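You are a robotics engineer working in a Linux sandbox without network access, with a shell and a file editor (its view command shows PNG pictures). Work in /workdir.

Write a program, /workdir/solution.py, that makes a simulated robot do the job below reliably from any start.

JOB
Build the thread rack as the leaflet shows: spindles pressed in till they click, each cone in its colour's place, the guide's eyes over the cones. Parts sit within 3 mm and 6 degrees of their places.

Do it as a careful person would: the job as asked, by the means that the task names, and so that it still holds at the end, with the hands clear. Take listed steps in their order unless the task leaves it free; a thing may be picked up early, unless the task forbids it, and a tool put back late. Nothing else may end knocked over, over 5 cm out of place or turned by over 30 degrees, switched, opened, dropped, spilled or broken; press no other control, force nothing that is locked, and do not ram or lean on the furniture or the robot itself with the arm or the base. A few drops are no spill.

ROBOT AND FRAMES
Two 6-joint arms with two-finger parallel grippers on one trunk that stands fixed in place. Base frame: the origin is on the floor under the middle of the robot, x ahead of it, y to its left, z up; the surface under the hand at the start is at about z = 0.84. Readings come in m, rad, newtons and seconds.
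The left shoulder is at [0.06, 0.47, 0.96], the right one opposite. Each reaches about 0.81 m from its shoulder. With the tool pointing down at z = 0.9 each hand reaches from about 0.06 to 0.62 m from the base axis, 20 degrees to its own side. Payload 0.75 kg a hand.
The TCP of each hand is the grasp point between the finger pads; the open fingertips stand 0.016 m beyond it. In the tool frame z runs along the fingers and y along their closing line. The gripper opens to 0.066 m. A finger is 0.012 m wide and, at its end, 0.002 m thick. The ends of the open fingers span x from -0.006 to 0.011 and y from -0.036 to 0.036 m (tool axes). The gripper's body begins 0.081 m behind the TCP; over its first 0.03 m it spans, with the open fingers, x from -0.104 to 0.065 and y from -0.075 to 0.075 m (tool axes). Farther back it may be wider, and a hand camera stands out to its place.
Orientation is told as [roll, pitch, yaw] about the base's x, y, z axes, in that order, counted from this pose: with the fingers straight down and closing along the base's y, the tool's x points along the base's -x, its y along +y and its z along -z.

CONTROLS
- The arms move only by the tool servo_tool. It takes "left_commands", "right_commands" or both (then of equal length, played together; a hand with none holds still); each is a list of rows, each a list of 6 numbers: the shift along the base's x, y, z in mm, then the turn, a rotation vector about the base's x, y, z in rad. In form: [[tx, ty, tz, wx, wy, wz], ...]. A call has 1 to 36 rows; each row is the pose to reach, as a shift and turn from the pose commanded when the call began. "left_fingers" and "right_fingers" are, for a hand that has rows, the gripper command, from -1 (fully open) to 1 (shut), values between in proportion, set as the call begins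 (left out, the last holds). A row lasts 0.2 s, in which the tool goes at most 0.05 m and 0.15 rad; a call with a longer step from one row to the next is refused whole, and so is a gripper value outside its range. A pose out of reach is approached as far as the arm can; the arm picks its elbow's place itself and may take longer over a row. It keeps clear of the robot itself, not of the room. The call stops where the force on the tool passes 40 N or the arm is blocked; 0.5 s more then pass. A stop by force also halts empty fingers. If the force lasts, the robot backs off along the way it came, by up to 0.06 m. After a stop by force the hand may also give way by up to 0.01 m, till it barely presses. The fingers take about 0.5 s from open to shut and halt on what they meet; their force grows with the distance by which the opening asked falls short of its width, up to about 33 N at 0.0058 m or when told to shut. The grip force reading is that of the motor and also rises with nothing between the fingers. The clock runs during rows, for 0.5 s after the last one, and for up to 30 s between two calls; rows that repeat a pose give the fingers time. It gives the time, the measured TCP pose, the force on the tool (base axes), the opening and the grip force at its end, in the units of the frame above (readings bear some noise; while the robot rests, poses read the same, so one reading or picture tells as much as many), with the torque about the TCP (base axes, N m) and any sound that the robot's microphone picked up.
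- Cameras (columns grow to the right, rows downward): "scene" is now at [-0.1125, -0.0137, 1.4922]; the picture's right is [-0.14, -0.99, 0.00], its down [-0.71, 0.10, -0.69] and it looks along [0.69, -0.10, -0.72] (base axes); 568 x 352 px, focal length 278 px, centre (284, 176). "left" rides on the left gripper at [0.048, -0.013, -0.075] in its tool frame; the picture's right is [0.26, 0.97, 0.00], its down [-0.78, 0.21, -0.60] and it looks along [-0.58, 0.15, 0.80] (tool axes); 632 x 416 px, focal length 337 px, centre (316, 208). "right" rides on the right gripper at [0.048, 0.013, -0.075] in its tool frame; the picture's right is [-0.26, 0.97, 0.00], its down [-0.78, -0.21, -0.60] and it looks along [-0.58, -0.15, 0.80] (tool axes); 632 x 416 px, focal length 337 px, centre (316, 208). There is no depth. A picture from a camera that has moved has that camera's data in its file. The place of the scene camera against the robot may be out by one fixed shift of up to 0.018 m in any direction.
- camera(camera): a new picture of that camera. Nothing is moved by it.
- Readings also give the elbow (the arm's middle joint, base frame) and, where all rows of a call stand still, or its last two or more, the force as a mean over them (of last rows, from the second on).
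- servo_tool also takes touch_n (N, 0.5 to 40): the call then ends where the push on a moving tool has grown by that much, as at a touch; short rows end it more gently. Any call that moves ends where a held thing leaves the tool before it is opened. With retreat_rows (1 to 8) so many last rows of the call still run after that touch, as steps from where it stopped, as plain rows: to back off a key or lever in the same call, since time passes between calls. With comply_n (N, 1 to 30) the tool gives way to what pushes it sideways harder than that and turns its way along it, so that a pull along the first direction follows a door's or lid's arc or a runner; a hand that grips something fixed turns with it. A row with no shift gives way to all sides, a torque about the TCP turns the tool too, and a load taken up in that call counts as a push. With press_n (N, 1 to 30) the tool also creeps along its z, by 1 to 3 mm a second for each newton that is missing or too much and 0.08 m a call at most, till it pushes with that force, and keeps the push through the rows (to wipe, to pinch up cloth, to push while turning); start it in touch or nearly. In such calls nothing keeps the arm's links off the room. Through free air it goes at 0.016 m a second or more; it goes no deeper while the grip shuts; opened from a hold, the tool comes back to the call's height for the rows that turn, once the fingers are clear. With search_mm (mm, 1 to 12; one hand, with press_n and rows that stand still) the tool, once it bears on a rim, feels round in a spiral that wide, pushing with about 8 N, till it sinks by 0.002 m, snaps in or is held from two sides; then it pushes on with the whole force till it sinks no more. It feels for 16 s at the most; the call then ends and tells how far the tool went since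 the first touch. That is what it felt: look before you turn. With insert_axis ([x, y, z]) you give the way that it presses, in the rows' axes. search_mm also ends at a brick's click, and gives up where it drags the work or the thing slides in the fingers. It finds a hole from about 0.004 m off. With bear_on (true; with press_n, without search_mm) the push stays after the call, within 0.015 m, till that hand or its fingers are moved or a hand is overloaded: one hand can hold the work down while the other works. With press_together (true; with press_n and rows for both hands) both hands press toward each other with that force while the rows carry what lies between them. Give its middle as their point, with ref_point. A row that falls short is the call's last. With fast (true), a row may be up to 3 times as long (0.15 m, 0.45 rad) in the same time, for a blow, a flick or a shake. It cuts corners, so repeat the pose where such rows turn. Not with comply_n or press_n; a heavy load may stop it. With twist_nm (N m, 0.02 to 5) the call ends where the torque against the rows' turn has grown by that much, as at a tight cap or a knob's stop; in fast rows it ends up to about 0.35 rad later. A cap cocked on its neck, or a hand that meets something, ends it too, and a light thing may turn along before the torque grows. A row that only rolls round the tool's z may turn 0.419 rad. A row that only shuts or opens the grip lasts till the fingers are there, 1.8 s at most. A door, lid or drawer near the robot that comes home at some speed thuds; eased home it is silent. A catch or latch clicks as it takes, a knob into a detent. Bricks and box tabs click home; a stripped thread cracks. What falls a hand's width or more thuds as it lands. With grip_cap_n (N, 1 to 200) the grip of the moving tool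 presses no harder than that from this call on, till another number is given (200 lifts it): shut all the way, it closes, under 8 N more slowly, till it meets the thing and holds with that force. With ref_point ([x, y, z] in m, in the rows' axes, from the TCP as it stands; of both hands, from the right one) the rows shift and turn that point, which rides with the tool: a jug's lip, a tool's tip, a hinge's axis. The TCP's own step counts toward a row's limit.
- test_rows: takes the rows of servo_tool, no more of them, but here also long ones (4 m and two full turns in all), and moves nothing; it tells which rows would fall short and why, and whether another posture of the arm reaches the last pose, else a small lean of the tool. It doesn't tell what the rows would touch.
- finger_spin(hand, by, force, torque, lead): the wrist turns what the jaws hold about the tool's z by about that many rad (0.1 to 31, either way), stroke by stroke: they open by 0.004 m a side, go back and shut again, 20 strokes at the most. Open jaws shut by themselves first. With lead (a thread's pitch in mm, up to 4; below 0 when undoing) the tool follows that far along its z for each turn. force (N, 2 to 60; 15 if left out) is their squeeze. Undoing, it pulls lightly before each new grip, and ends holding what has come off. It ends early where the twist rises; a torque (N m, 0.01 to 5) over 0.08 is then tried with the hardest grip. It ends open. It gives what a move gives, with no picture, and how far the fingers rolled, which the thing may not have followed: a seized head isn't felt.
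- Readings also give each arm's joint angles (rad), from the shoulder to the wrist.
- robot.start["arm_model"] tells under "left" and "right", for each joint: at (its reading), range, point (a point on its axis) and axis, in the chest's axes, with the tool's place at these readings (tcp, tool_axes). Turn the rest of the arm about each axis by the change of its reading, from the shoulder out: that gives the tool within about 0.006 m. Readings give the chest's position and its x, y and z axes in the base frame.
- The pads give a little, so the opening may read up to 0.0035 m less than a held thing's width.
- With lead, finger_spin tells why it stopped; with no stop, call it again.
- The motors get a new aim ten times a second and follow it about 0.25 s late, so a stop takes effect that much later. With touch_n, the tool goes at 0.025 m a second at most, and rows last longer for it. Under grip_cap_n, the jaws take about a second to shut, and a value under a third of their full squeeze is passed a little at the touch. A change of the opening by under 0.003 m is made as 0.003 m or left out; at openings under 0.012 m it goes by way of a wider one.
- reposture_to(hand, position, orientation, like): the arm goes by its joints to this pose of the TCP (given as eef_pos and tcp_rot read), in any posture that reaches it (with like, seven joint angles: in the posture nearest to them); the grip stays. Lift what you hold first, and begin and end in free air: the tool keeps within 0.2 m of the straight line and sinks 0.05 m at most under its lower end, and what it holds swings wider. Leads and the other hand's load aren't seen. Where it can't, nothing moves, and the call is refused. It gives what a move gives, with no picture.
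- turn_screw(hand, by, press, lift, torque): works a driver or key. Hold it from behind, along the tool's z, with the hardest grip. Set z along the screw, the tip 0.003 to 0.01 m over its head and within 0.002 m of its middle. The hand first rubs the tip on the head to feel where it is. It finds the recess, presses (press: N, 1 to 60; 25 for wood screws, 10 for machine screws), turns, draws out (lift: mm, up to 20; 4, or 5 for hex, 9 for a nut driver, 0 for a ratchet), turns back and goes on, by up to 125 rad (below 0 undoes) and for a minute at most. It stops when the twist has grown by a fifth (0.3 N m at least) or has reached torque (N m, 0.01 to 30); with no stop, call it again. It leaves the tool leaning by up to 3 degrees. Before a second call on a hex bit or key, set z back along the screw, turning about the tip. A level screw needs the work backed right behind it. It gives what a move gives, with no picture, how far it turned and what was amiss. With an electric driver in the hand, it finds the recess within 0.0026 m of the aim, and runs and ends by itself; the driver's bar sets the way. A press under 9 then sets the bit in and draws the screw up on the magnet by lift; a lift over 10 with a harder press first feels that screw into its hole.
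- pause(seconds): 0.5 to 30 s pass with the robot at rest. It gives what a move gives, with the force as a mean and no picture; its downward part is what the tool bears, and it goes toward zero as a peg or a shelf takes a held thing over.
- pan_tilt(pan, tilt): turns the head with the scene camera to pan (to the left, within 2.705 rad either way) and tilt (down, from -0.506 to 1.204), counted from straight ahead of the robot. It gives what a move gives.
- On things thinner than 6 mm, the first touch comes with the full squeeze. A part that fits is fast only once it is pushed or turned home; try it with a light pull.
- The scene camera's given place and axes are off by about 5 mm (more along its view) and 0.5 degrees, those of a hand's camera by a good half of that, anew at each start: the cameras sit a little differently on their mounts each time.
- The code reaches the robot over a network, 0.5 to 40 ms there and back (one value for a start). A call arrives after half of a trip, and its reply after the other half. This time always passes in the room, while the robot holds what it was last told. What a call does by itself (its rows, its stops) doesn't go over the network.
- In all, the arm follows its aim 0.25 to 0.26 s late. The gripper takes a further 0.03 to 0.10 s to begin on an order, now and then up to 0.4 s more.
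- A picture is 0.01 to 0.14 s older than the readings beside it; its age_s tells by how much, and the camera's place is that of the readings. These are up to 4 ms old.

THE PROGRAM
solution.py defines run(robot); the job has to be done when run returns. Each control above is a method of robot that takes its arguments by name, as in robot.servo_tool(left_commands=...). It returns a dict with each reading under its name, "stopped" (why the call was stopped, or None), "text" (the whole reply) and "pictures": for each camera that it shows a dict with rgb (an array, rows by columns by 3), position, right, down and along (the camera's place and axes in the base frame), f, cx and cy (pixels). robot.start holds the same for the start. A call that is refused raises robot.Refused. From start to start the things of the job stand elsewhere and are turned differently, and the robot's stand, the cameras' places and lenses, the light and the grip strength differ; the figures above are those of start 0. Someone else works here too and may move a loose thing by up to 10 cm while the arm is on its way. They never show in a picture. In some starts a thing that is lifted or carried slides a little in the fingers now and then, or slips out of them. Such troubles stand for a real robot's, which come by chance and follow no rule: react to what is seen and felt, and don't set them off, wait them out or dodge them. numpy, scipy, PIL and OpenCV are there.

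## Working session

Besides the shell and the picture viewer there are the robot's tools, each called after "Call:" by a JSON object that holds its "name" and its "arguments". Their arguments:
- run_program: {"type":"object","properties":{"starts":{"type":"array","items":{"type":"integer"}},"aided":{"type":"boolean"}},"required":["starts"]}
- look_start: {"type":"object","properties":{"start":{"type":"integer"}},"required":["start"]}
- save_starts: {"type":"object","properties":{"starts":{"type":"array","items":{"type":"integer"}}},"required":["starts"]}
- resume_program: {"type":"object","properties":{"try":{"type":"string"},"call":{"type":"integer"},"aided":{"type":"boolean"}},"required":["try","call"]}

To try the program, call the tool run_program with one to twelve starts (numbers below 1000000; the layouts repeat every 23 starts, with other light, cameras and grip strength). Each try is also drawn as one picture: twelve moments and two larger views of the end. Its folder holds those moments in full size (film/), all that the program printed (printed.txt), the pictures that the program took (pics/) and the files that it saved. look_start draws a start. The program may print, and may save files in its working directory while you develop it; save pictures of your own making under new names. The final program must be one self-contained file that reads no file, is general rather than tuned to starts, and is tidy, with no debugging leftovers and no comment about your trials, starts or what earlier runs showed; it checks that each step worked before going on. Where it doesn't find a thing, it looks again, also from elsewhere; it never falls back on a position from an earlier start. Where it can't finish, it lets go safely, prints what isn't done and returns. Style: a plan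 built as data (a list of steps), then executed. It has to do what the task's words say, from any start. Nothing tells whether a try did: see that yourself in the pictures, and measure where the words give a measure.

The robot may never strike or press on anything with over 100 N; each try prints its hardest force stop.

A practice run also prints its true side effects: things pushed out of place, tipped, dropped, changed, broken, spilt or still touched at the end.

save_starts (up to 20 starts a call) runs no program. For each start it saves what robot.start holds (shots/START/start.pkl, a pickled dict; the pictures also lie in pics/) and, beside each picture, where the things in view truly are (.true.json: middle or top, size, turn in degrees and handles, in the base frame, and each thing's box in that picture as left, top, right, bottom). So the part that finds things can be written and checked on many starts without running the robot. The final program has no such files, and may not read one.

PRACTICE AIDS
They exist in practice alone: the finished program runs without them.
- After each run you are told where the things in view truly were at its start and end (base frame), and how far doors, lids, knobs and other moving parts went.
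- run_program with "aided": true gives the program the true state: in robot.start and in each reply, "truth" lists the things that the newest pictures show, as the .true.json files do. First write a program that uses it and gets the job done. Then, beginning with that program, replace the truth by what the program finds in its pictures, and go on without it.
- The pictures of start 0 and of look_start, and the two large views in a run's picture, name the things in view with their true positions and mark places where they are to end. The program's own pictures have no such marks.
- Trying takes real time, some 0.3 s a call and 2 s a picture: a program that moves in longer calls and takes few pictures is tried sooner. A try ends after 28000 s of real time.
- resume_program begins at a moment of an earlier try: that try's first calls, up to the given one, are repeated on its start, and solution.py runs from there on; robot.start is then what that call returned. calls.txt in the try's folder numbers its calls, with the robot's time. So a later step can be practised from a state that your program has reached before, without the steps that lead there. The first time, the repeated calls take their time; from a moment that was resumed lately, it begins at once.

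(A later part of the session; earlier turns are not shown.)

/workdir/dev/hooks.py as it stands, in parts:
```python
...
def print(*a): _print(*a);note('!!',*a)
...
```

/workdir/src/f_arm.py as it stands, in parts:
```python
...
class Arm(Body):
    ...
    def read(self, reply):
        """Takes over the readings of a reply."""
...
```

Call:
{"name": "run_program", "arguments": {"starts": [52,43,30,31,37,38,39,41,44,45,40,35], "aided": true}}

```text
start 52: the program ran to its end; ended at 1249 s after 743 calls; force stops 0; side effects: none; picture: runs/030_start52/film.png
truly, at the start (base frame, m): cone pad middle [0.33, 0.185, 0.855], turned 132.0 degrees; cone holder middle [0.403, -0.267, 0.869], turned -94.0 degrees; cone pad middle [0.416, 0.251, 0.855], turned -73.0 degrees; cone holder middle [0.296, -0.24, 0.864], turned -165.0 degrees; cone pad middle [0.643, 0.212, 0.844], turned -150.0 degrees; cone holder middle [0.58, -0.3, 0.869], turned 104.0 degrees; cone of thread middle [0.555, -0.37, 0.904], turned -90.0 degrees; cone of thread middle [0.304, -0.523, 0.862], turned 1.0 degrees; cone of thread middle [0.407, -0.442, 0.904], turned 27.0 degrees; square mast middle [0.51, 0.235, 0.951], turned -90.0 degrees; thread guide middle [0.374, -0.09, 0.862], turned -90.0 degrees; spindle middle [0.365, 0.09, 0.896], turned -90.0 degrees; spindle middle [0.46, 0.09, 0.896], turned -90.0 degrees; spindle middle [0.555, 0.09, 0.896], turned -90.0 degrees; thread kit board middle [0.46, -0.09, 0.86], turned -90.0 degrees; thread rack base middle [0.525, -0.09, 0.873], turned -90.0 degrees
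truly, at the end (base frame, m): cone pad middle [0.503, -0.175, 0.873], turned 122.0 degrees; cone pad middle [0.502, -0.09, 0.873], turned 69.0 degrees; cone pad middle [0.502, -0.004, 0.873], turned 163.0 degrees; cone of thread middle [0.503, -0.006, 0.931], turned -40.0 degrees; cone of thread middle [0.502, -0.09, 0.931], turned 115.0 degrees; cone of thread middle [0.503, -0.175, 0.931], turned -121.0 degrees; square mast middle [0.566, -0.09, 0.969], turned 90.0 degrees; thread guide middle [0.535, -0.09, 1.06], turned -90.0 degrees
The thread rack is built.
calls 744 pics 171 t 1248.9 real 3163

start 43: the program ran to its end; ended at 2562 s after 1012 calls; force stops 0; side effects: none; picture: runs/030_start43/film.png
truly, at the start (base frame, m): cone pad middle [0.577, 0.374, 0.844], turned 68.0 degrees; cone holder middle [0.414, -0.201, 0.869], turned 55.0 degrees; cone pad middle [0.362, 0.254, 0.855], turned -3.0 degrees; cone holder middle [0.511, -0.24, 0.869], turned -62.0 degrees; cone pad middle [0.612, 0.257, 0.855], turned 99.0 degrees; cone holder middle [0.65, -0.228, 0.869], turned 93.0 degrees; cone of thread middle [0.605, -0.32, 0.904], turned -90.0 degrees; cone of thread middle [0.388, -0.286, 0.904], turned 20.0 degrees; cone of thread middle [0.407, -0.493, 0.862], turned -158.0 degrees; square mast middle [0.56, 0.285, 0.951], turned -90.0 degrees; thread guide middle [0.424, -0.04, 0.862], turned -90.0 degrees; spindle middle [0.415, 0.14, 0.896], turned -90.0 degrees; spindle middle [0.51, 0.14, 0.896], turned -90.0 degrees; spindle middle [0.605, 0.14, 0.896], turned -90.0 degrees; thread kit board middle [0.51, -0.04, 0.86], turned -90.0 degrees; thread rack base middle [0.575, -0.04, 0.873], turned -90.0 degrees
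truly, at the end (base frame, m): cone pad middle [0.553, -0.039, 0.873], turned 97.0 degrees; cone pad middle [0.552, -0.125, 0.873], turned 15.0 degrees; cone pad middle [0.552, 0.046, 0.873], turned 117.0 degrees; cone of thread middle [0.552, 0.046, 0.931], turned -141.0 degrees; cone of thread middle [0.553, -0.04, 0.931], turned -27.0 degrees; cone of thread middle [0.552, -0.125, 0.931], turned -76.0 degrees; square mast middle [0.476, 0.103, 0.857], turned -178.0 degrees; thread guide middle [0.424, -0.04, 0.862], turned -90.0 degrees
red cone, left: the red cone or its place has moved
mast, socket: the mast could not be fetched
mast, socket: the mast could not be fetched
mast, socket: the mast could not be fetched
mast, socket: the mast could not be fetched
mast, socket: the mast could not be fetched
mast, socket: the mast could not be fetched
Giving up: the mast could not be fetched
Not done: mast (socket), guide (socket)
calls 1013 pics 278 t 2561.6 real 5219

start 30: the program ran to its end; ended at 1573 s after 841 calls; force stops 0; side effects: none; picture: runs/030_start30/film.png
truly, at the start (base frame, m): cone pad middle [0.393, 0.264, 0.855], turned 87.0 degrees; cone holder middle [0.449, -0.176, 0.869], turned 168.0 degrees; cone pad middle [0.595, 0.219, 0.855], turned -161.0 degrees; cone holder middle [0.506, -0.211, 0.869], turned -4.0 degrees; cone pad middle [0.483, 0.314, 0.855], turned -4.0 degrees; cone holder middle [0.655, -0.225, 0.869], turned -21.0 degrees; cone of thread middle [0.605, -0.32, 0.904], turned -90.0 degrees; cone of thread middle [0.401, -0.327, 0.904], turned -25.0 degrees; cone of thread middle [0.51, -0.32, 0.904], turned -90.0 degrees; square mast middle [0.56, 0.285, 0.951], turned -90.0 degrees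; thread guide middle [0.424, -0.04, 0.862], turned -90.0 degrees; spindle middle [0.415, 0.14, 0.896], turned -90.0 degrees; spindle middle [0.51, 0.14, 0.896], turned -90.0 degrees; spindle middle [0.605, 0.14, 0.896], turned -90.0 degrees; thread kit board middle [0.51, -0.04, 0.86], turned -90.0 degrees; thread rack base middle [0.575, -0.04, 0.873], turned -90.0 degrees
truly, at the end (base frame, m): cone pad middle [0.553, -0.04, 0.873], turned 175.0 degrees; cone pad middle [0.553, 0.045, 0.873], turned 98.0 degrees; cone pad middle [0.552, -0.126, 0.873], turned 156.0 degrees; cone of thread middle [0.553, 0.046, 0.931], turned -163.0 degrees; cone of thread middle [0.554, -0.04, 0.931], turned 133.0 degrees; cone of thread middle [0.553, -0.124, 0.931], turned -114.0 degrees; square mast middle [0.616, -0.04, 0.969], turned 180.0 degrees; thread guide middle [0.585, -0.039, 1.06], turned -90.0 degrees
The thread rack is built.
calls 842 pics 188 t 1572.7 real 3935

start 31: the program ran to its end; ended at 1459 s after 782 calls; force stops 0; side effects: none; picture: runs/030_start31/film.png
truly, at the start (base frame, m): cone pad middle [0.4, 0.246, 0.855], turned -156.0 degrees; cone holder middle [0.494, -0.251, 0.869], turned -162.0 degrees; cone pad middle [0.591, 0.358, 0.844], turned -147.0 degrees; cone holder middle [0.371, -0.174, 0.869], turned 19.0 degrees; cone pad middle [0.662, 0.222, 0.855], turned 132.0 degrees; cone holder middle [0.623, -0.211, 0.869], turned -29.0 degrees; cone of thread middle [0.605, -0.32, 0.904], turned -90.0 degrees; cone of thread middle [0.383, -0.321, 0.904], turned -107.0 degrees; cone of thread middle [0.406, -0.48, 0.862], turned -157.0 degrees; square mast middle [0.56, 0.285, 0.951], turned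 -90.0 degrees; thread guide middle [0.424, -0.04, 0.862], turned -90.0 degrees; spindle middle [0.415, 0.14, 0.896], turned -90.0 degrees; spindle middle [0.51, 0.14, 0.896], turned -90.0 degrees; spindle middle [0.605, 0.14, 0.896], turned -90.0 degrees; thread kit board middle [0.51, -0.04, 0.86], turned -90.0 degrees; thread rack base middle [0.575, -0.04, 0.873], turned -90.0 degrees
truly, at the end (base frame, m): cone pad middle [0.552, -0.125, 0.873], turned -135.0 degrees; cone pad middle [0.553, -0.04, 0.873], turned -117.0 degrees; cone pad middle [0.553, 0.045, 0.873], turned 115.0 degrees; cone of thread middle [0.554, 0.043, 0.931], turned -15.0 degrees; cone of thread middle [0.553, -0.04, 0.931], turned -14.0 degrees; cone of thread middle [0.552, -0.125, 0.931], turned -76.0 degrees; square mast middle [0.616, -0.04, 0.969], turned 180.0 degrees; thread guide middle [0.585, -0.04, 1.06], turned -90.0 degrees
The thread rack is built.
calls 783 pics 179 t 1459.4 real 3742

start 37: the program ran to its end; ended at 786 s after 387 calls; force stops 0; side effects: none; picture: runs/030_start37/film.png
truly, at the start (base frame, m): cone pad middle [0.499, 0.237, 0.855], turned 14.0 degrees; cone holder middle [0.419, -0.196, 0.869], turned -11.0 degrees; cone pad middle [0.502, 0.352, 0.844], turned 98.0 degrees; cone holder middle [0.361, -0.176, 0.869], turned -96.0 degrees; cone pad middle [0.38, 0.288, 0.855], turned 132.0 degrees; cone holder middle [0.477, -0.217, 0.869], turned 175.0 degrees; cone of thread middle [0.405, -0.398, 0.904], turned -31.0 degrees; cone of thread middle [0.428, -0.309, 0.904], turned 99.0 degrees; cone of thread middle [0.51, -0.32, 0.904], turned -90.0 degrees; square mast middle [0.56, 0.285, 0.951],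 turned -90.0 degrees; thread guide middle [0.424, -0.04, 0.862], turned -90.0 degrees; spindle middle [0.415, 0.14, 0.896], turned -90.0 degrees; spindle middle [0.51, 0.14, 0.896], turned -90.0 degrees; spindle middle [0.605, 0.14, 0.896], turned -90.0 degrees; thread kit board middle [0.51, -0.04, 0.86], turned -90.0 degrees; thread rack base middle [0.575, -0.04, 0.873], turned -90.0 degrees
truly, at the end (base frame, m): cone pad middle [0.553, -0.039, 0.873], turned -6.0 degrees; cone holder middle [0.419, -0.196, 0.869], turned -11.0 degrees; cone pad middle [0.553, 0.044, 0.942], turned 155.0 degrees; cone holder middle [0.361, -0.176, 0.869], turned -96.0 degrees; cone pad middle [0.553, -0.125, 0.873], turned 142.0 degrees; cone holder middle [0.477, -0.217, 0.869], turned 175.0 degrees; cone of thread middle [0.405, -0.398, 0.904], turned -32.0 degrees; cone of thread middle [0.428, -0.309, 0.904], turned 99.0 degrees; cone of thread middle [0.51, -0.32, 0.904], turned -90.0 degrees; square mast middle [0.56, 0.285, 0.951], turned -90.0 degrees; thread guide middle [0.424, -0.04, 0.862], turned -90.0 degrees; spindle middle [0.553, -0.125, 0.899], turned -148.0 degrees; spindle middle [0.553, -0.04, 0.899], turned 166.0 degrees; spindle middle [0.553, 0.045, 0.899], turned -102.0 degrees
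pad, left: the pad has not gone home
pad, left: no hand can take the pad to its place
pad, left: no hand can take the pad to its place
pad, left: no hand can take the pad to its place
pad, left: no hand can take the pad to its place
pad, left: no hand can take the pad to its place
Giving up: no hand can take the pad to its place
Not done: pad (left), holder (left), holder (middle), holder (right), red cone (left), yellow cone (middle), blue cone (right), mast (socket), guide (socket)
calls 388 pics 89 t 786.5 real 2262

start 38: the program ran to its end; ended at 1373 s after 590 calls; force stops 0; side effects: none; picture: runs/030_start38/film.png
truly, at the start (base frame, m): cone pad middle [0.41, 0.157, 0.855], turned 74.0 degrees; cone holder middle [0.294, -0.3, 0.864], turned 71.0 degrees; cone pad middle [0.454, 0.277, 0.853], turned 72.0 degrees; cone holder middle [0.478, -0.255, 0.869], turned 135.0 degrees; cone pad middle [0.592, 0.263, 0.855], turned 61.0 degrees; cone holder middle [0.396, -0.24, 0.869], turned -89.0 degrees; cone of thread middle [0.555, -0.37, 0.904], turned -90.0 degrees; cone of thread middle [0.387, -0.33, 0.904], turned -173.0 degrees; cone of thread middle [0.46, -0.37, 0.904], turned -90.0 degrees; square mast middle [0.51, 0.235, 0.951], turned -90.0 degrees; thread guide middle [0.374, -0.09, 0.862], turned -90.0 degrees; spindle middle [0.365, 0.09, 0.896], turned -90.0 degrees; spindle middle [0.46, 0.09, 0.896], turned -90.0 degrees; spindle middle [0.555, 0.09, 0.896], turned -90.0 degrees; thread kit board middle [0.46, -0.09, 0.86], turned -90.0 degrees; thread rack base middle [0.525, -0.09, 0.873], turned -90.0 degrees
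truly, at the end (base frame, m): cone pad middle [0.504, -0.175, 0.873], turned 14.0 degrees; cone holder middle [0.294, -0.3, 0.864], turned 71.0 degrees; cone pad middle [0.503, -0.09, 0.873], turned 25.0 degrees; cone holder middle [0.503, -0.09, 0.896], turned 55.0 degrees; cone pad middle [0.503, -0.006, 0.873], turned 96.0 degrees; cone holder middle [0.503, -0.006, 0.896], turned -8.0 degrees; cone of thread middle [0.555, -0.37, 0.904], turned -90.0 degrees; cone of thread middle [0.387, -0.33, 0.904], turned -173.0 degrees; cone of thread middle [0.46, -0.37, 0.904], turned -90.0 degrees; square mast middle [0.51, 0.235, 0.951], turned -90.0 degrees; thread guide middle [0.374, -0.09, 0.862], turned -90.0 degrees; spindle middle [0.503, -0.175, 0.899], turned -117.0 degrees; spindle middle [0.503, -0.09, 0.899], turned -152.0 degrees; spindle middle [0.503, -0.005, 0.899], turned -113.0 degrees
holder, right: the holder is nowhere to be seen
holder, right: the holder is nowhere to be seen
holder, right: the holder is nowhere to be seen
holder, right: the holder is nowhere to be seen
holder, right: the holder is nowhere to be seen
holder, right: the holder is nowhere to be seen
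Giving up: the holder is nowhere to be seen
Not done: holder (right), red cone (left), yellow cone (middle), blue cone (right), mast (socket), guide (socket)
calls 591 pics 178 t 1373.3 real 3278

start 39: the program ran to its end; ended at 1315 s after 749 calls; force stops 0; side effects: none; picture: runs/030_start39/film.png
truly, at the start (base frame, m): cone pad middle [0.478, 0.332, 0.844], turned 27.0 degrees; cone holder middle [0.327, -0.253, 0.869], turned 44.0 degrees; cone pad middle [0.456, 0.222, 0.855], turned 72.0 degrees; cone holder middle [0.456, -0.262, 0.869], turned 72.0 degrees; cone pad middle [0.613, 0.244, 0.855], turned -70.0 degrees; cone holder middle [0.536, -0.269, 0.869], turned 12.0 degrees; cone of thread middle [0.555, -0.37, 0.904], turned -90.0 degrees; cone of thread middle [0.415, -0.371, 0.904], turned 176.0 degrees; cone of thread middle [0.36, -0.529, 0.862], turned -7.0 degrees; square mast middle [0.51, 0.235, 0.951], turned -90.0 degrees; thread guide middle [0.374, -0.099, 0.862], turned -105.0 degrees; spindle middle [0.365, 0.09, 0.896], turned -90.0 degrees; spindle middle [0.46, 0.09, 0.896], turned -90.0 degrees; spindle middle [0.555, 0.09, 0.896], turned -90.0 degrees; thread kit board middle [0.46, -0.09, 0.86], turned -90.0 degrees; thread rack base middle [0.525, -0.09, 0.873], turned -90.0 degrees
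truly, at the end (base frame, m): cone pad middle [0.503, -0.175, 0.873], turned 97.0 degrees; cone pad middle [0.503, -0.005, 0.873], turned 12.0 degrees; cone pad middle [0.503, -0.09, 0.873], turned -35.0 degrees; cone of thread middle [0.503, -0.005, 0.931], turned 179.0 degrees; cone of thread middle [0.504, -0.091, 0.931], turned 158.0 degrees; cone of thread middle [0.503, -0.175, 0.931], turned -115.0 degrees; square mast middle [0.567, -0.09, 0.969], turned 0.0 degrees; thread guide middle [0.535, -0.09, 1.06], turned -90.0 degrees
The thread rack is built.
calls 750 pics 170 t 1314.8 real 3284

start 41: the program ran to its end; ended at 760 s after 359 calls; force stops 0; side effects: none; picture: runs/030_start41/film.png
truly, at the start (base frame, m): cone pad middle [0.327, 0.207, 0.855], turned -98.0 degrees; cone holder middle [0.319, -0.236, 0.869], turned -2.0 degrees; cone pad middle [0.409, 0.267, 0.855], turned -28.0 degrees; cone holder middle [0.42, -0.27, 0.869], turned -104.0 degrees; cone pad middle [0.594, 0.167, 0.855], turned 69.0 degrees; cone holder middle [0.58, -0.273, 0.869], turned -168.0 degrees; cone of thread middle [0.555, -0.37, 0.904], turned -90.0 degrees; cone of thread middle [0.379, -0.428, 0.904], turned -123.0 degrees; cone of thread middle [0.342, -0.344, 0.904], turned -88.0 degrees; square mast middle [0.51, 0.235, 0.951], turned -90.0 degrees; thread guide middle [0.374, -0.09, 0.862], turned -90.0 degrees; spindle middle [0.365, 0.09, 0.896], turned -90.0 degrees; spindle middle [0.46, 0.09, 0.896], turned -90.0 degrees; spindle middle [0.555, 0.09, 0.896], turned -90.0 degrees; thread kit board middle [0.46, -0.09, 0.86], turned -90.0 degrees; thread rack base middle [0.525, -0.09, 0.873], turned -90.0 degrees
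truly, at the end (base frame, m): cone pad middle [0.327, 0.207, 0.855], turned -98.0 degrees; cone holder middle [0.319, -0.236, 0.869], turned -2.0 degrees; cone pad middle [0.409, 0.267, 0.855], turned -28.0 degrees; cone holder middle [0.42, -0.27, 0.869], turned -104.0 degrees; cone pad middle [0.503, -0.174, 0.873], turned -60.0 degrees; cone holder middle [0.58, -0.273, 0.869], turned -168.0 degrees; cone of thread middle [0.555, -0.37, 0.904], turned -90.0 degrees; cone of thread middle [0.379, -0.428, 0.904], turned -123.0 degrees; cone of thread middle [0.342, -0.344, 0.904], turned -88.0 degrees; square mast middle [0.51, 0.235, 0.951], turned -90.0 degrees; thread guide middle [0.374, -0.09, 0.862], turned -90.0 degrees; spindle middle [0.503, -0.175, 0.899], turned -36.0 degrees; spindle middle [0.503, -0.09, 0.899], turned -154.0 degrees; spindle middle [0.503, -0.005, 0.899], turned -111.0 degrees
spindle, right: the spindle or its place has moved
pad, middle: no hand can take the pad to its place
pad, middle: no hand can take the pad to its place
pad, middle: no hand can take the pad to its place
pad, middle: no hand can take the pad to its place
pad, middle: no hand can take the pad to its place
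pad, middle: no hand can take the pad to its place
Giving up: no hand can take the pad to its place
Not done: pad (middle), pad (left), holder (left), holder (middle), holder (right), red cone (left), yellow cone (middle), blue cone (right), mast (socket), guide (socket)
calls 360 pics 81 t 760.4 real 2021

start 44: the program ran to its end; ended at 1491 s after 793 calls; force stops 0; side effects: none; picture: runs/030_start44/film.png
truly, at the start (base frame, m): cone pad middle [0.488, 0.175, 0.855], turned 90.0 degrees; cone holder middle [0.341, -0.276, 0.869], turned -53.0 degrees; cone pad middle [0.322, 0.238, 0.855], turned -169.0 degrees; cone holder middle [0.436, -0.292, 0.869], turned 32.0 degrees; cone pad middle [0.459, 0.298, 0.844], turned 73.0 degrees; cone holder middle [0.56, -0.26, 0.869], turned -99.0 degrees; cone of thread middle [0.555, -0.37, 0.904], turned -90.0 degrees; cone of thread middle [0.346, -0.354, 0.904], turned 85.0 degrees; cone of thread middle [0.357, -0.531, 0.862], turned -177.0 degrees; square mast middle [0.51, 0.235, 0.951], turned -90.0 degrees; thread guide middle [0.374, -0.09, 0.862], turned -90.0 degrees; spindle middle [0.365, 0.09, 0.896], turned -90.0 degrees; spindle middle [0.46, 0.09, 0.896], turned -90.0 degrees; spindle middle [0.555, 0.09, 0.896], turned -90.0 degrees; thread kit board middle [0.46, -0.09, 0.86], turned -90.0 degrees; thread rack base middle [0.525, -0.09, 0.873], turned -90.0 degrees
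truly, at the end (base frame, m): cone pad middle [0.503, -0.004, 0.873], turned 9.0 degrees; cone pad middle [0.503, -0.175, 0.873], turned -37.0 degrees; cone pad middle [0.503, -0.09, 0.873], turned -27.0 degrees; cone of thread middle [0.504, -0.005, 0.931], turned 170.0 degrees; cone of thread middle [0.504, -0.09, 0.931], turned -84.0 degrees; cone of thread middle [0.504, -0.176, 0.931], turned -26.0 degrees; square mast middle [0.565, -0.09, 0.969], turned -90.0 degrees; thread guide middle [0.531, -0.09, 1.06], turned -90.0 degrees
The thread rack is built.
calls 794 pics 177 t 1490.7 real 3858

start 45: the program ran to its end; ended at 1218 s after 734 calls; force stops 0; side effects: none; picture: runs/030_start45/film.png
truly, at the start (base frame, m): cone pad middle [0.333, 0.228, 0.855], turned 51.0 degrees; cone holder middle [0.386, -0.25, 0.869], turned 9.0 degrees; cone pad middle [0.444, 0.241, 0.855], turned -173.0 degrees; cone holder middle [0.46, -0.28, 0.869], turned -90.0 degrees; cone pad middle [0.605, 0.258, 0.855], turned -123.0 degrees; cone holder middle [0.606, -0.305, 0.869], turned -12.0 degrees; cone of thread middle [0.555, -0.37, 0.904], turned -90.0 degrees; cone of thread middle [0.345, -0.536, 0.862], turned 169.0 degrees; cone of thread middle [0.343, -0.354, 0.904], turned -83.0 degrees; square mast middle [0.51, 0.235, 0.951], turned -90.0 degrees; thread guide middle [0.374, -0.09, 0.862], turned -90.0 degrees; spindle middle [0.365, 0.09, 0.896], turned -90.0 degrees; spindle middle [0.46, 0.09, 0.896], turned -90.0 degrees; spindle middle [0.555, 0.09, 0.896], turned -90.0 degrees; thread kit board middle [0.46, -0.09, 0.86], turned -90.0 degrees; thread rack base middle [0.525, -0.09, 0.873], turned -90.0 degrees
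truly, at the end (base frame, m): cone pad middle [0.504, -0.175, 0.873], turned -25.0 degrees; cone pad middle [0.503, -0.09, 0.873], turned 8.0 degrees; cone pad middle [0.502, -0.005, 0.873], turned -102.0 degrees; cone of thread middle [0.503, -0.006, 0.931], turned 177.0 degrees; cone of thread middle [0.503, -0.09, 0.931], turned 55.0 degrees; cone of thread middle [0.503, -0.175, 0.931], turned -104.0 degrees; square mast middle [0.567, -0.09, 0.969], turned -90.0 degrees; thread guide middle [0.536, -0.09, 1.06], turned -90.0 degrees
The thread rack is built.
calls 735 pics 172 t 1218.2 real 3025

start 40: the program ran to its end; ended at 1445 s after 801 calls; force stops 0; side effects: none; picture: runs/030_start40/film.png
truly, at the start (base frame, m): cone pad middle [0.583, 0.124, 0.855], turned -10.0 degrees; cone holder middle [0.515, -0.303, 0.869], turned -97.0 degrees; cone pad middle [0.582, 0.222, 0.855], turned 163.0 degrees; cone holder middle [0.356, -0.311, 0.869], turned -166.0 degrees; cone pad middle [0.441, 0.244, 0.85], turned -16.0 degrees; cone holder middle [0.586, -0.311, 0.869], turned -62.0 degrees; cone of thread middle [0.555, -0.42, 0.904], turned -90.0 degrees; cone of thread middle [0.449, -0.583, 0.863], turned -1.0 degrees; cone of thread middle [0.411, -0.425, 0.904], turned -42.0 degrees; square mast middle [0.51, 0.185, 0.951], turned -90.0 degrees; thread guide middle [0.374, -0.14, 0.862], turned -90.0 degrees; spindle middle [0.365, 0.04, 0.896], turned -90.0 degrees; spindle middle [0.46, 0.04, 0.896], turned -90.0 degrees; spindle middle [0.555, 0.04, 0.896], turned -90.0 degrees; thread kit board middle [0.46, -0.14, 0.86], turned -90.0 degrees; thread rack base middle [0.525, -0.14, 0.873], turned -90.0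 degrees
truly, at the end (base frame, m): cone pad middle [0.503, -0.055, 0.873], turned -92.0 degrees; cone pad middle [0.503, -0.225, 0.873], turned 178.0 degrees; cone pad middle [0.503, -0.139, 0.873], turned -45.0 degrees; cone of thread middle [0.503, -0.055, 0.931], turned 172.0 degrees; cone of thread middle [0.503, -0.139, 0.931], turned 156.0 degrees; cone of thread middle [0.503, -0.224, 0.931], turned 169.0 degrees; square mast middle [0.565, -0.139, 0.969], turned 0.0 degrees; thread guide middle [0.533, -0.139, 1.06], turned -90.0 degrees
The thread rack is built.
calls 802 pics 185 t 1444.8 real 3528

start 35: the program ran to its end; ended at 1396 s after 769 calls; force stops 0; side effects: none; picture: runs/030_start35/film.png
truly, at the start (base frame, m): cone pad middle [0.4, 0.166, 0.855], turned -50.0 degrees; cone holder middle [0.369, -0.353, 0.869], turned -5.0 degrees; cone pad middle [0.307, 0.094, 0.855], turned -25.0 degrees; cone holder middle [0.432, -0.358, 0.869], turned -71.0 degrees; cone pad middle [0.614, 0.147, 0.854], turned -141.0 degrees; cone holder middle [0.552, -0.359, 0.869], turned -168.0 degrees; cone of thread middle [0.555, -0.47, 0.904], turned -90.0 degrees; cone of thread middle [0.316, -0.46, 0.904], turned -76.0 degrees; cone of thread middle [0.345, -0.643, 0.862], turned -159.0 degrees; square mast middle [0.51, 0.135, 0.951], turned -90.0 degrees; thread guide middle [0.374, -0.19, 0.862], turned -90.0 degrees; spindle middle [0.365, -0.01, 0.896], turned -90.0 degrees; spindle middle [0.46, -0.01, 0.896], turned -90.0 degrees; spindle middle [0.555, -0.01, 0.896], turned -90.0 degrees; thread kit board middle [0.46, -0.19, 0.86], turned -90.0 degrees; thread rack base middle [0.525, -0.19, 0.873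], turned -90.0 degrees
truly, at the end (base frame, m): cone pad middle [0.502, -0.19, 0.873], turned -99.0 degrees; cone pad middle [0.502, -0.275, 0.873], turned 94.0 degrees; cone pad middle [0.503, -0.105, 0.873], turned -158.0 degrees; cone of thread middle [0.503, -0.105, 0.931], turned 165.0 degrees; cone of thread middle [0.502, -0.19, 0.931], turned 138.0 degrees; cone of thread middle [0.503, -0.275, 0.931], turned -55.0 degrees; square mast middle [0.567, -0.19, 0.969], turned 0.0 degrees; thread guide middle [0.535, -0.19, 1.06], turned -90.0 degrees
guide, socket: the right arm was stopped: stopped in row 4 (right hand): the held thing left the tool; the commanded pose is now the measured one
The thread rack is built.
calls 770 pics 182 t 1396.1 real 3422
```

```bash
cd /workdir; ./ov.py 030_start43 | tail -6 | cut -c1-700; ./ov.py 030_start37 | tail -3 | cut -c1-500; ./ov.py 030_start38 | tail -3 | cut -c1-400; ./ov.py 030_start41 | tail -6 | cut -c1-400
```

```text
  489 holder middle +44/11 R36/21 watch rf.69
  536 holder right +47/11 R36/21 watch rf.71
  591 red cone +55/14 R60/62 rf.19 watch rf.22 rf.62 [the red cone or its place has moved] recove watch rf.89
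  637 yellow cone +46/11 R50/62 watch rf.84
  685 blue cone +48/11 R50/62 watch
  end L65/185 set_do L70/105?moved search L70/105?moved search L70/105?moved search L70/105?moved search L70/105?moved search L70/105?moved search L70/105?moved search L70/105?moved [the mast could not be fetched] recove L70/105?moved search L70/105?moved search L70/105?moved search L70/105?moved search L70/105?moved search L70/105?moved search L70/105?moved search L70/105?moved search L70/105?moved search L70/105?moved [the mast could not be fetched] recove L70/105?moved search L70/105?moved search L70/105?moved search L70/105?moved search L70/105?moved search L70/105?moved search L70/105?moved search L70/105?moved search L70/90?moved search L70/90?moved [the mast could not be fetched] reco
  254 pad right +83/16 L25/5 rf.64 rf.62 set_do R35/5 rf.63 watch rf.58 rf.79
  312 pad middle +58/11 L45/5 rf.55 watch rf.69
  end L35/5 rf.73 watch rf.71 rf.73 [the pad has not gone home] recove [no hand can take the pad to its place] recove [no hand can take the pad to its place] recove [no hand can take the pad to its place] recove [no hand can take the pad to its place] recove [no hand can take the pad to its place] recove [no hand can take the pad to its place] [pad (left), holder (left), holder (middle), holder (right), red cone (] [!! calls 388 pics 89 t 786.5 real 2262]
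  385 holder left +51/11 R36/21 watch
  431 holder middle +46/11 R18/21 watch
  end search [the holder is nowhere to be seen] recove search [the holder is nowhere to be seen] recove search [the holder is nowhere to be seen] recove search [the holder is nowhere to be seen] recove search [the holder is nowhere to be seen] recove search [the holder is nowhere to be seen] recove [the holder is nowhere to be seen] [holder (right), red cone (left), yellow cone (middle), blue cone
   31 surveyed +31/10 search search
  142 spindle right +111/20 R55/54 watch rf.61 rf.74 rf.56 rf.72 rf.74 [the spindle or its place has moved] recove watch 8s
  189 spindle middle +47/11 L45/72 rf.58 noWatch rf.73 20s
  233 spindle left +44/11 L40/36 watch 14s
  322 pad right +89/17 L35/5?moved L30/5 rf.60 set_do R20/5 rf.62 watch rf.75
  end [no hand can take the pad to its place] recove R35/5?moved [no hand can take the pad to its place] recove R35/5?moved [no hand can take the pad to its place] recove R35/5?moved [no hand can take the pad to its place] recove R35/5?moved [no hand can take the pad to its place] recove R35/5?moved [no hand can take the pad to its place] recove [no hand can take the pad to its place] [pad (middle
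```

```bash
cd /workdir; sed -n '/== call 685/,$p' runs/030_start43/detail.txt | grep -v "step [lr]" | head -32 | python3 -c "
import sys,re
for l in sys.stdin:
    if ' look ' in l: w=l.split();print(*w[:4],*re.findall(r'(?:mas|boa|gui|bas)\d+/\d+(?:\[.*?\])?',l),l[l.find('LOST'):].strip() if 'LOST' in l else '')
    else: print(l.rstrip()[:150])
"
```

```text
== call 685 t=1344 blue cone right [-0.6 -0.6 -0.2]
#686 look head 2.9s boa97/146 bas85/132[-1 2 0] gui86/153[-1 2 0] mas87/90[-1 2 -1] 
  > plan_legs #686 13.4s mast L65/185(4.3)+R70/185(6.1)*
#690 look left 2.5s boa99/42 bas82/288[-1 2 0] gui77/169[-1 2 0] mas87/185[-1 1 -1] 
#692 look left 1.8s boa98/36 bas76/210[-1 2 0] gui71/142[-1 2 0] mas86/182[-1 1 -1] 
  > grasp #698 46.4s True mast w 11.2 F 28
#702 look left 1.6s boa99/24 bas75/189[-1 2 0] gui73/69[-1 2 0] mas91/184[-1 2 0] 
  > plan_legs #702 10.1s mast L64/185(1.9)+L75/105(1.3)+R80/170(1.6)
#705 look left 1.2s gui73/86[-1 2 0] mas87/181[-2 2 -1] 
#713 look left 6.1s boa94/32 bas79/71[-1 2 0] gui77/139[-1 2 0] mas50/223[5 2 27] 
  > set_down #713 55.7s
  > plan_legs #713 2.4s mast L70/105(1.2)+R80/170(1.6)
#715 look left 5.7s bas78/167[-1 2 0] mas39/145[6 1 26] LOST: mast
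  > grasp #716 19.5s False mast w 34.1 F 0
#719 look head 2.5s boa97/177 bas84/133 gui90/153[-1 2 0] mas74/112[1 -4 27] 
  > search #719 11.8s
  > plan_legs #719 1.8s mast L70/105(1.1)+R80/170(1.6)
#721 look left 5.1s bas76/173[-1 2 0] mas33/147[1 -1 27] LOST: mast
  > grasp #722 16.7s False mast w 34.1 F 0
#724 look head 2.2s boa97/177 bas84/132 gui91/153[-1 2 0] mas73/110[1 -4 27] 
  > search #724 7.6s
  > plan_legs #724 2.0s mast L70/105(1.1)+R80/170(1.6)
#726 look left 5.4s bas76/118[-1 2 0] mas23/146[1 -4 27] LOST: mast
  > grasp #727 17.5s False mast w 34.1 F 0
#729 look head 1.6s boa97/178 bas84/132 gui90/153[-1 2 0] mas72/111[1 -4 27] 
  > search #729 6.9s
  > plan_legs #729 2.1s mast L70/105(1.1)+R80/170(1.6)
#731 look left 6.0s bas75/124[-1 2 0] mas24/146[1 -4 27] LOST: mast
  > grasp #732 21.0s False mast w 34.1 F 0
#734 look head 1.4s boa97/178 bas84/132 gui91/153[-2 2 0] mas72/113[1 -4 26] 
  > search #734 7.4s
  > plan_legs #734 1.9s mast L70/105(1.1)+R80/170(1.6)
```

```bash
cd /workdir; sed -n '/== call 312/,$p' runs/030_start37/detail.txt | sed -n '/> watch/,$p' | head -44 | python3 -c "
import sys,re
for l in sys.stdin:
    if ' look ' in l: w=l.split();print(*w[:4],*re.findall(r'(?:pad|spi|bas)\d+/\d+(?:\[.*?\])?',l),l[l.find('LOST'):].strip() if 'LOST' in l else '')
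    else: print(l.rstrip()[:150])
"
```

```text
  > watch #332 4.5s right
#333 look left 1.5s bas89/103[0 5 0] pad67/96[0 5 -3] pad85/73[1 4 0] spi81/68[0 5 0] spi85/30[-1 5 0] 
#334 look right 10.1s bas93/314[0 5 0] pad81/105[-2 9 -2] pad93/122[1 4 0] pad94/22[1 5 0] spi77/66[1 5 0] spi81/95[0 5 0] spi82/87[-1 5 0] 
      step l z 976.1 miss [ 0.   1.  -3.9] F [12.3 -9.2  1.2] w 51.8
      step l z 971.8 miss [ 1.1  0.7 -2.5] F [11.5 -8.6  0.3] w 51.8
      step l z 967.6 miss [-0.1 -0.4 -1.5] F [ 4.9 -4.   2. ] w 51.8
#338 look right 5.0s bas94/320[0 5 0] pad84/100[-2 10 -3] pad92/123[1 4 0] pad96/22[1 5 0] spi78/64[1 5 0] spi83/92[0 5 0] spi88/60[-1 5 0] 
      step l z 965.1 miss [-0.8 -1.   5.3] F [-4.5  2.   0.8] w 51.8
      step l z 962.8 miss [ 0.3 -0.4  4.5] F [-6.4  4.6 -2.1] w 51.8
      step l z 962.8 miss [-0.5 -0.3 -2.1] F [ 0.   0.8 -3.8] w 51.8
      step l z 960.2 miss [-1.1  0.7 -1.3] F [-3.8  1.9  0.9] w 51.8
      step l z 957.6 miss [-1.5  1.6 -3.2] F [ 2.3 -1.1  2.2] w 51.8
      step l z 955.0 miss [-1.2  1.  -2.1] F [ 6.7 -4.5  7.4] w 51.8
      step l z 952.3 miss [-1.2  1.  -4.6] F [ 6.4 -3.8  9.4] w 51.8
      step l z 957.9 miss [ 0.8 -0.4 -1.4] F [ 4.4 -3.1 -1.5] w 51.8
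      step l z 963.4 miss [ 1.  -0.8  4.2] F [ 2.1 -1.2 -3.2] w 51.8
      step l z 968.9 miss [ 1.  -1.1  4.1] F [-2.   1.4 -3.3] w 51.8
      step l z 974.3 miss [-0.1 -0.8 -1.8] F [-3.5  2.9 -2.7] w 51.8
#350 look left 7.8s bas89/150[0 5 0] pad52/95[0 5 0] pad84/66[1 4 0] spi76/81[0 5 0] spi80/16[-1 5 0] 
  > refit_held #350 2.2s 0.71
      step l z 971.0 miss [ 0.9 -1.2 -2.3] F [10.9 -7.6  0.9] w 51.8
      step l z 968.2 miss [-0.1 -0.7 -1.7] F [10.5 -7.1  0.5] w 51.8
#353 look right 6.7s bas94/320[0 5 0] pad77/101[-1 8 -2] pad91/124[1 4 0] pad98/20[1 5 0] spi75/62[1 5 0] spi80/94[0 5 0] spi88/71[-1 5 0] 
      step l z 966.3 miss [0.9 0.1 3.4] F [ 1.6 -1.   3.2] w 51.8
      step l z 964.4 miss [0.1 0.7 2.7] F [ 6.5 -4.2  1.6] w 51.8
      step l z 962.6 miss [-0.   0.2  2.5] F [10.  -6.1  0.6] w 51.8
      step l z 960.8 miss [ 0.3 -0.5  2.1] F [ 8.5 -6.7  1.2] w 51.8
      step l z 958.2 miss [ 0.9 -0.7  2.6] F [0.1 0.8 0.1] w 51.8
      step l z 955.6 miss [ 1.  -0.4  0.1] F [-2.1  1.3  0.6] w 51.8
      step l z 953.0 miss [ 0.7 -0.1 -2.3] F [-7.2  5.3  2.9] w 51.8
      step l z 950.3 miss [-0.1 -0.1 -5. ] F [-6.1  5.8  4.8] w 51.8
#362 look left 2.7s bas91/110[0 5 0] pad51/95[-1 5 0] pad81/69[1 4 0] spi78/46[0 5 0] spi74/30[-1 5 0] 
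  > refit_held #362 0.8s 0.73
#363 look right 13.3s bas93/313[0 5 0] pad71/107[-1 5 0] pad92/123[1 4 0] pad97/20[1 5 0] spi78/60[1 5 0] spi82/91[0 5 0] spi90/45[-1 5 0] 
  > enter #363 130.8s rel [-0.  -2.4 73. ] tilt [-0.6  0.6  0. ] sd [0.2 0.2 0.2]
      step l z 944.0 miss [-1.8  1.1 -8.8] F [-0.8  1.3  8.5] w 51.8
#367 look right 3.4s bas92/304[0 5 0] pad25/103 pad92/121[0 4 0] pad97/19[1 5 0] spi76/60[1 5 0] spi81/93[0 5 0] spi50/82[-1 5 0] 
#368 look left 5.2s bas92/145[0 5 0] pad7/115 pad83/74[0 4 0] spi86/26[0 5 0] spi23/86[-1 5 0] 
!! pad, left: the pad has not gone home
  > recover #370 2.7s
#371 look head 8.6s bas86/194[0 5 0] pad78/31 pad93/41[0 4 0] pad96/47[1 4 0] spi87/31[1 5 0] spi79/31[0 5 0] spi84/35[-1 5 0] 
  > plan_legs #371 3.4s pad L0/5(inf)
  > plan_legs #371 1.6s pad L0/5(inf)
  > plan_legs #371 2.0s pad L0/5(inf)
```

```bash
cd /workdir; d=runs/030_start37; python3 - <<'E'
import cv2,numpy as np
d='runs/030_start37/'
ims=[cv2.imread(d+'o%04d.jpg'%n) for n in (333,334,362,363,367,368)]
print(ims[0].shape)
def c(im,x,y): return im[y:y+480,x:x+600]
H,W=ims[0].shape[:2]
o=[c(im,W//2-300,0 if k in(0,2,5) else 60) for k,im in enumerate(ims)]
cv2.imwrite('/tmp/m.png',np.vstack([np.hstack(o[:3]),np.hstack(o[3:])]))
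E
```

```text
(832, 1264, 3)
```

View /tmp/m.png

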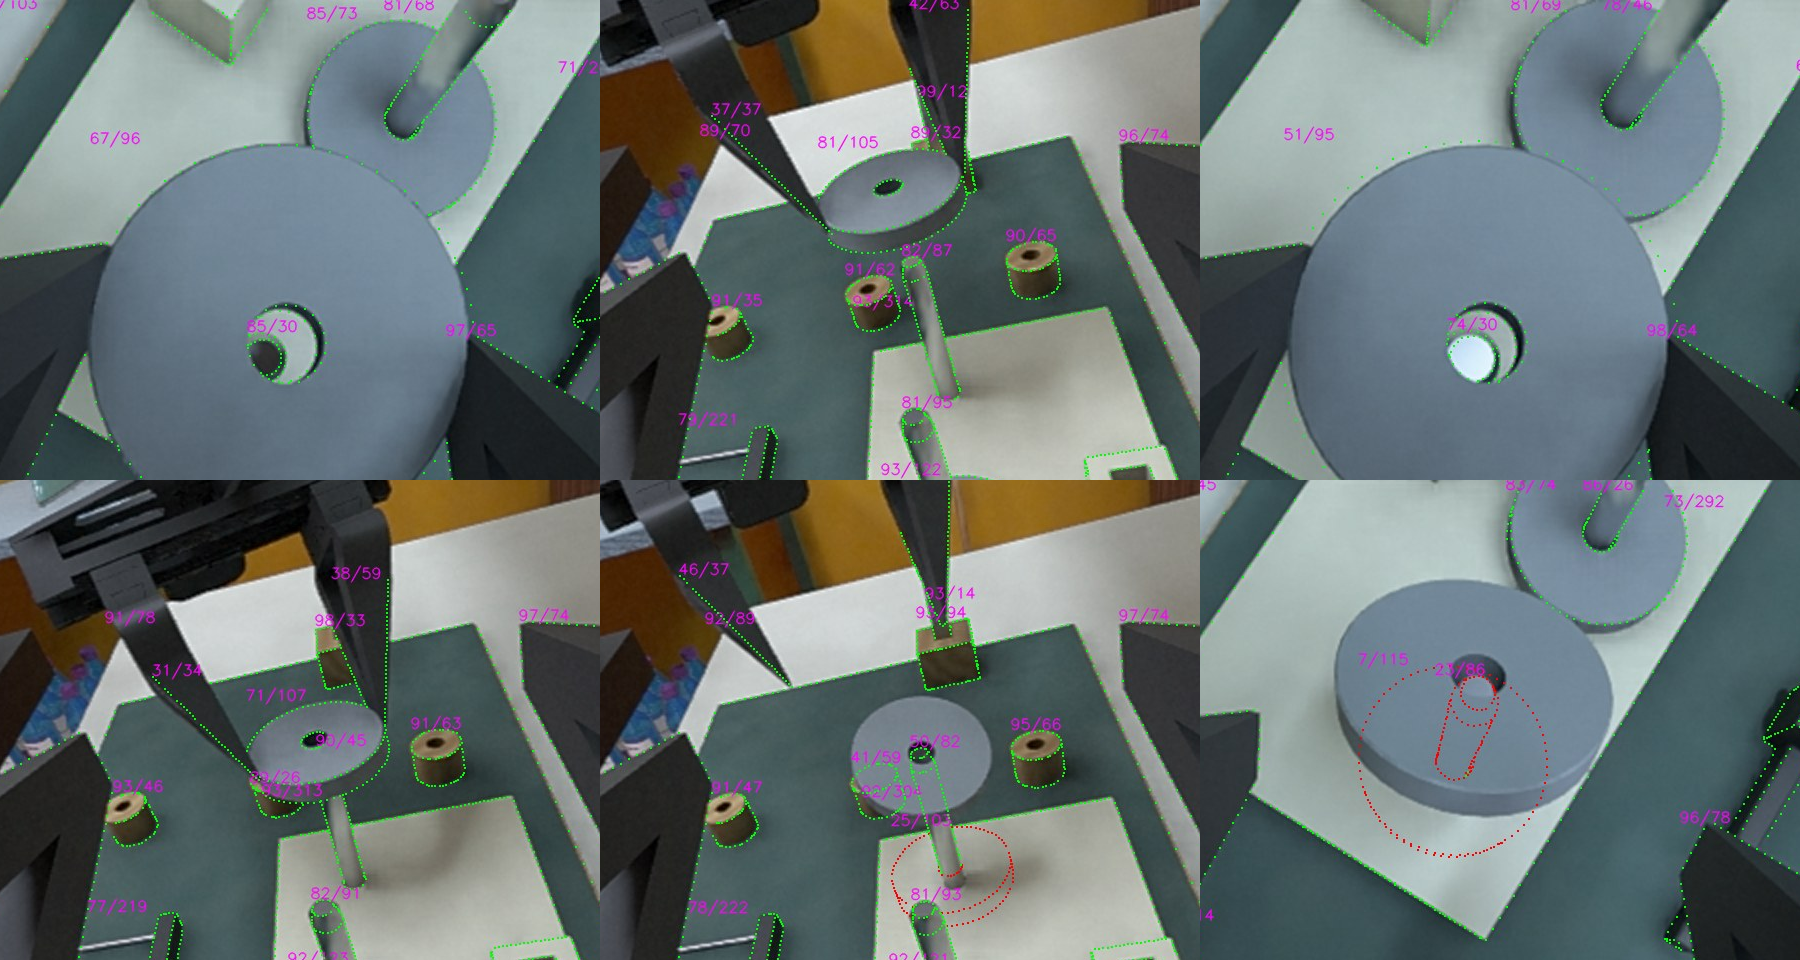

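```bash
cd /workdir; grep -A14 "def truth_error" dev/dbg.py; cat > dev/s1.py <<'E'
import re,glob,sys,numpy as np
# error of the held thing against the base at the last look before entering
np.set_printoptions(precision=1,suppress=True)
rows={}
for d in [d for a in sys.argv[1:] for d in sorted(glob.glob(f'/workdir/runs/{a}*'))]:
    L=open(d+'/detail.txt').read().split('\n');name=None
    for i,l in enumerate(L):
        if '> grasp' in l and 'True' in l: name=l.split()[5][:3]
        if '> watch' in l:
            looks=[m for m in L[i+1:i+14] if ' look ' in m][:3];out=[]
            for m in looks:
                items=[(a,int(b),int(c),np.array(list(map(int,e.split())))) for a,b,c,e in re.findall(r'(\w{3})(\d+)/(\d+)\[(.*?)\]',m)]
                base=[x for x in items if x[0]=='bas'];th=[x for x in items if x[0]==name]
                if not base or not th: continue
                t=max(th,key=lambda x:(np.abs(x[3]-base[0][3]).sum(),-x[1]));out.append((t[1],t[3]-base[0][3]))
            if len(out)==3: rows.setdefault(name,[]).append((d[-2:],looks[0].split()[0],out))
for k,v in rows.items():
    E=np.array([[o[1] for o in r[2]] for r in v]);print(k,len(v),'mean',E.mean(0)[[0,2]].tolist().__repr__()[:0],E.mean(0)[0],E.mean(0)[2],'rms',np.sqrt((E**2).mean(0))[0],np.sqrt((E**2).mean(0))[2])
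    print('    bad:',*['%s%s%s'%(r[0],r[1],r[2][2][1]) for r in v if np.hypot(*r[2][2][1][:2])>2.3])
E
python3 dev/s1.py 030
```

```text
def truth_error(t,truth):
    c=[x for x in truth if x['name']==TRUE_NAMES.get(t.name.split()[-1])]
    if not c or t.offset is None: return None
    x=min(c,key=lambda x:norm(t.middle-x['centre']));return (t.middle-x['centre'])*1000,lean(t.pose)/DEG,x['tilt']
spi 37 mean  [ 0.1 -0.1  0.6] [ 0.2 -0.1  0.6] rms [0.7 0.4 0.9] [1.  0.6 1.5]
    bad: 40#97[ 4 -1  3]
pad 32 mean  [ 0.6 -0.4 -1.1] [ 0.  -0.1 -0. ] rms [1.2 0.8 1.4] [1.3 1.5 1. ]
    bad: 31#271[-3 -1  0] 35#183[ 2 -2 -1] 37#280[-3  0  1] 37#333[-2  5 -3] 40#286[ 1 -4 -2] 45#308[-2  4 -2]
hol 29 mean  [ 0.1 -0.1  1. ] [-0.4 -0.2  0.5] rms [1.1 0.8 1.6] [0.9 0.6 0.7]
    bad:
red 10 mean  [-0.3 -0.6  4.2] [ 0.  -0.2  0.9] rms [ 1.1  1.3 11.1] [0.4 0.6 2. ]
    bad:
yel 9 mean  [ 0.3 -0.3  0.7] [0.2 0.  0.2] rms [0.6 0.7 0.9] [0.7 0.7 0.5]
    bad:
blu 9 mean  [ 0.2 -0.2  0.4] [0.1 0.1 0.1] rms [0.8 0.5 0.7] [1.  0.3 0.3]
    bad:
mas 6 mean  [ 0.3 -0.3  0.7] [ 0.5 -0.5  1.8] rms [0.8 1.  1. ] [0.7 0.7 2. ]
    bad:
gui 8 mean  [0.4 0.  0.1] [0.4 0.  0.5] rms [0.6 0.5 0.6] [0.8 0.7 0.7]
    bad:
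```

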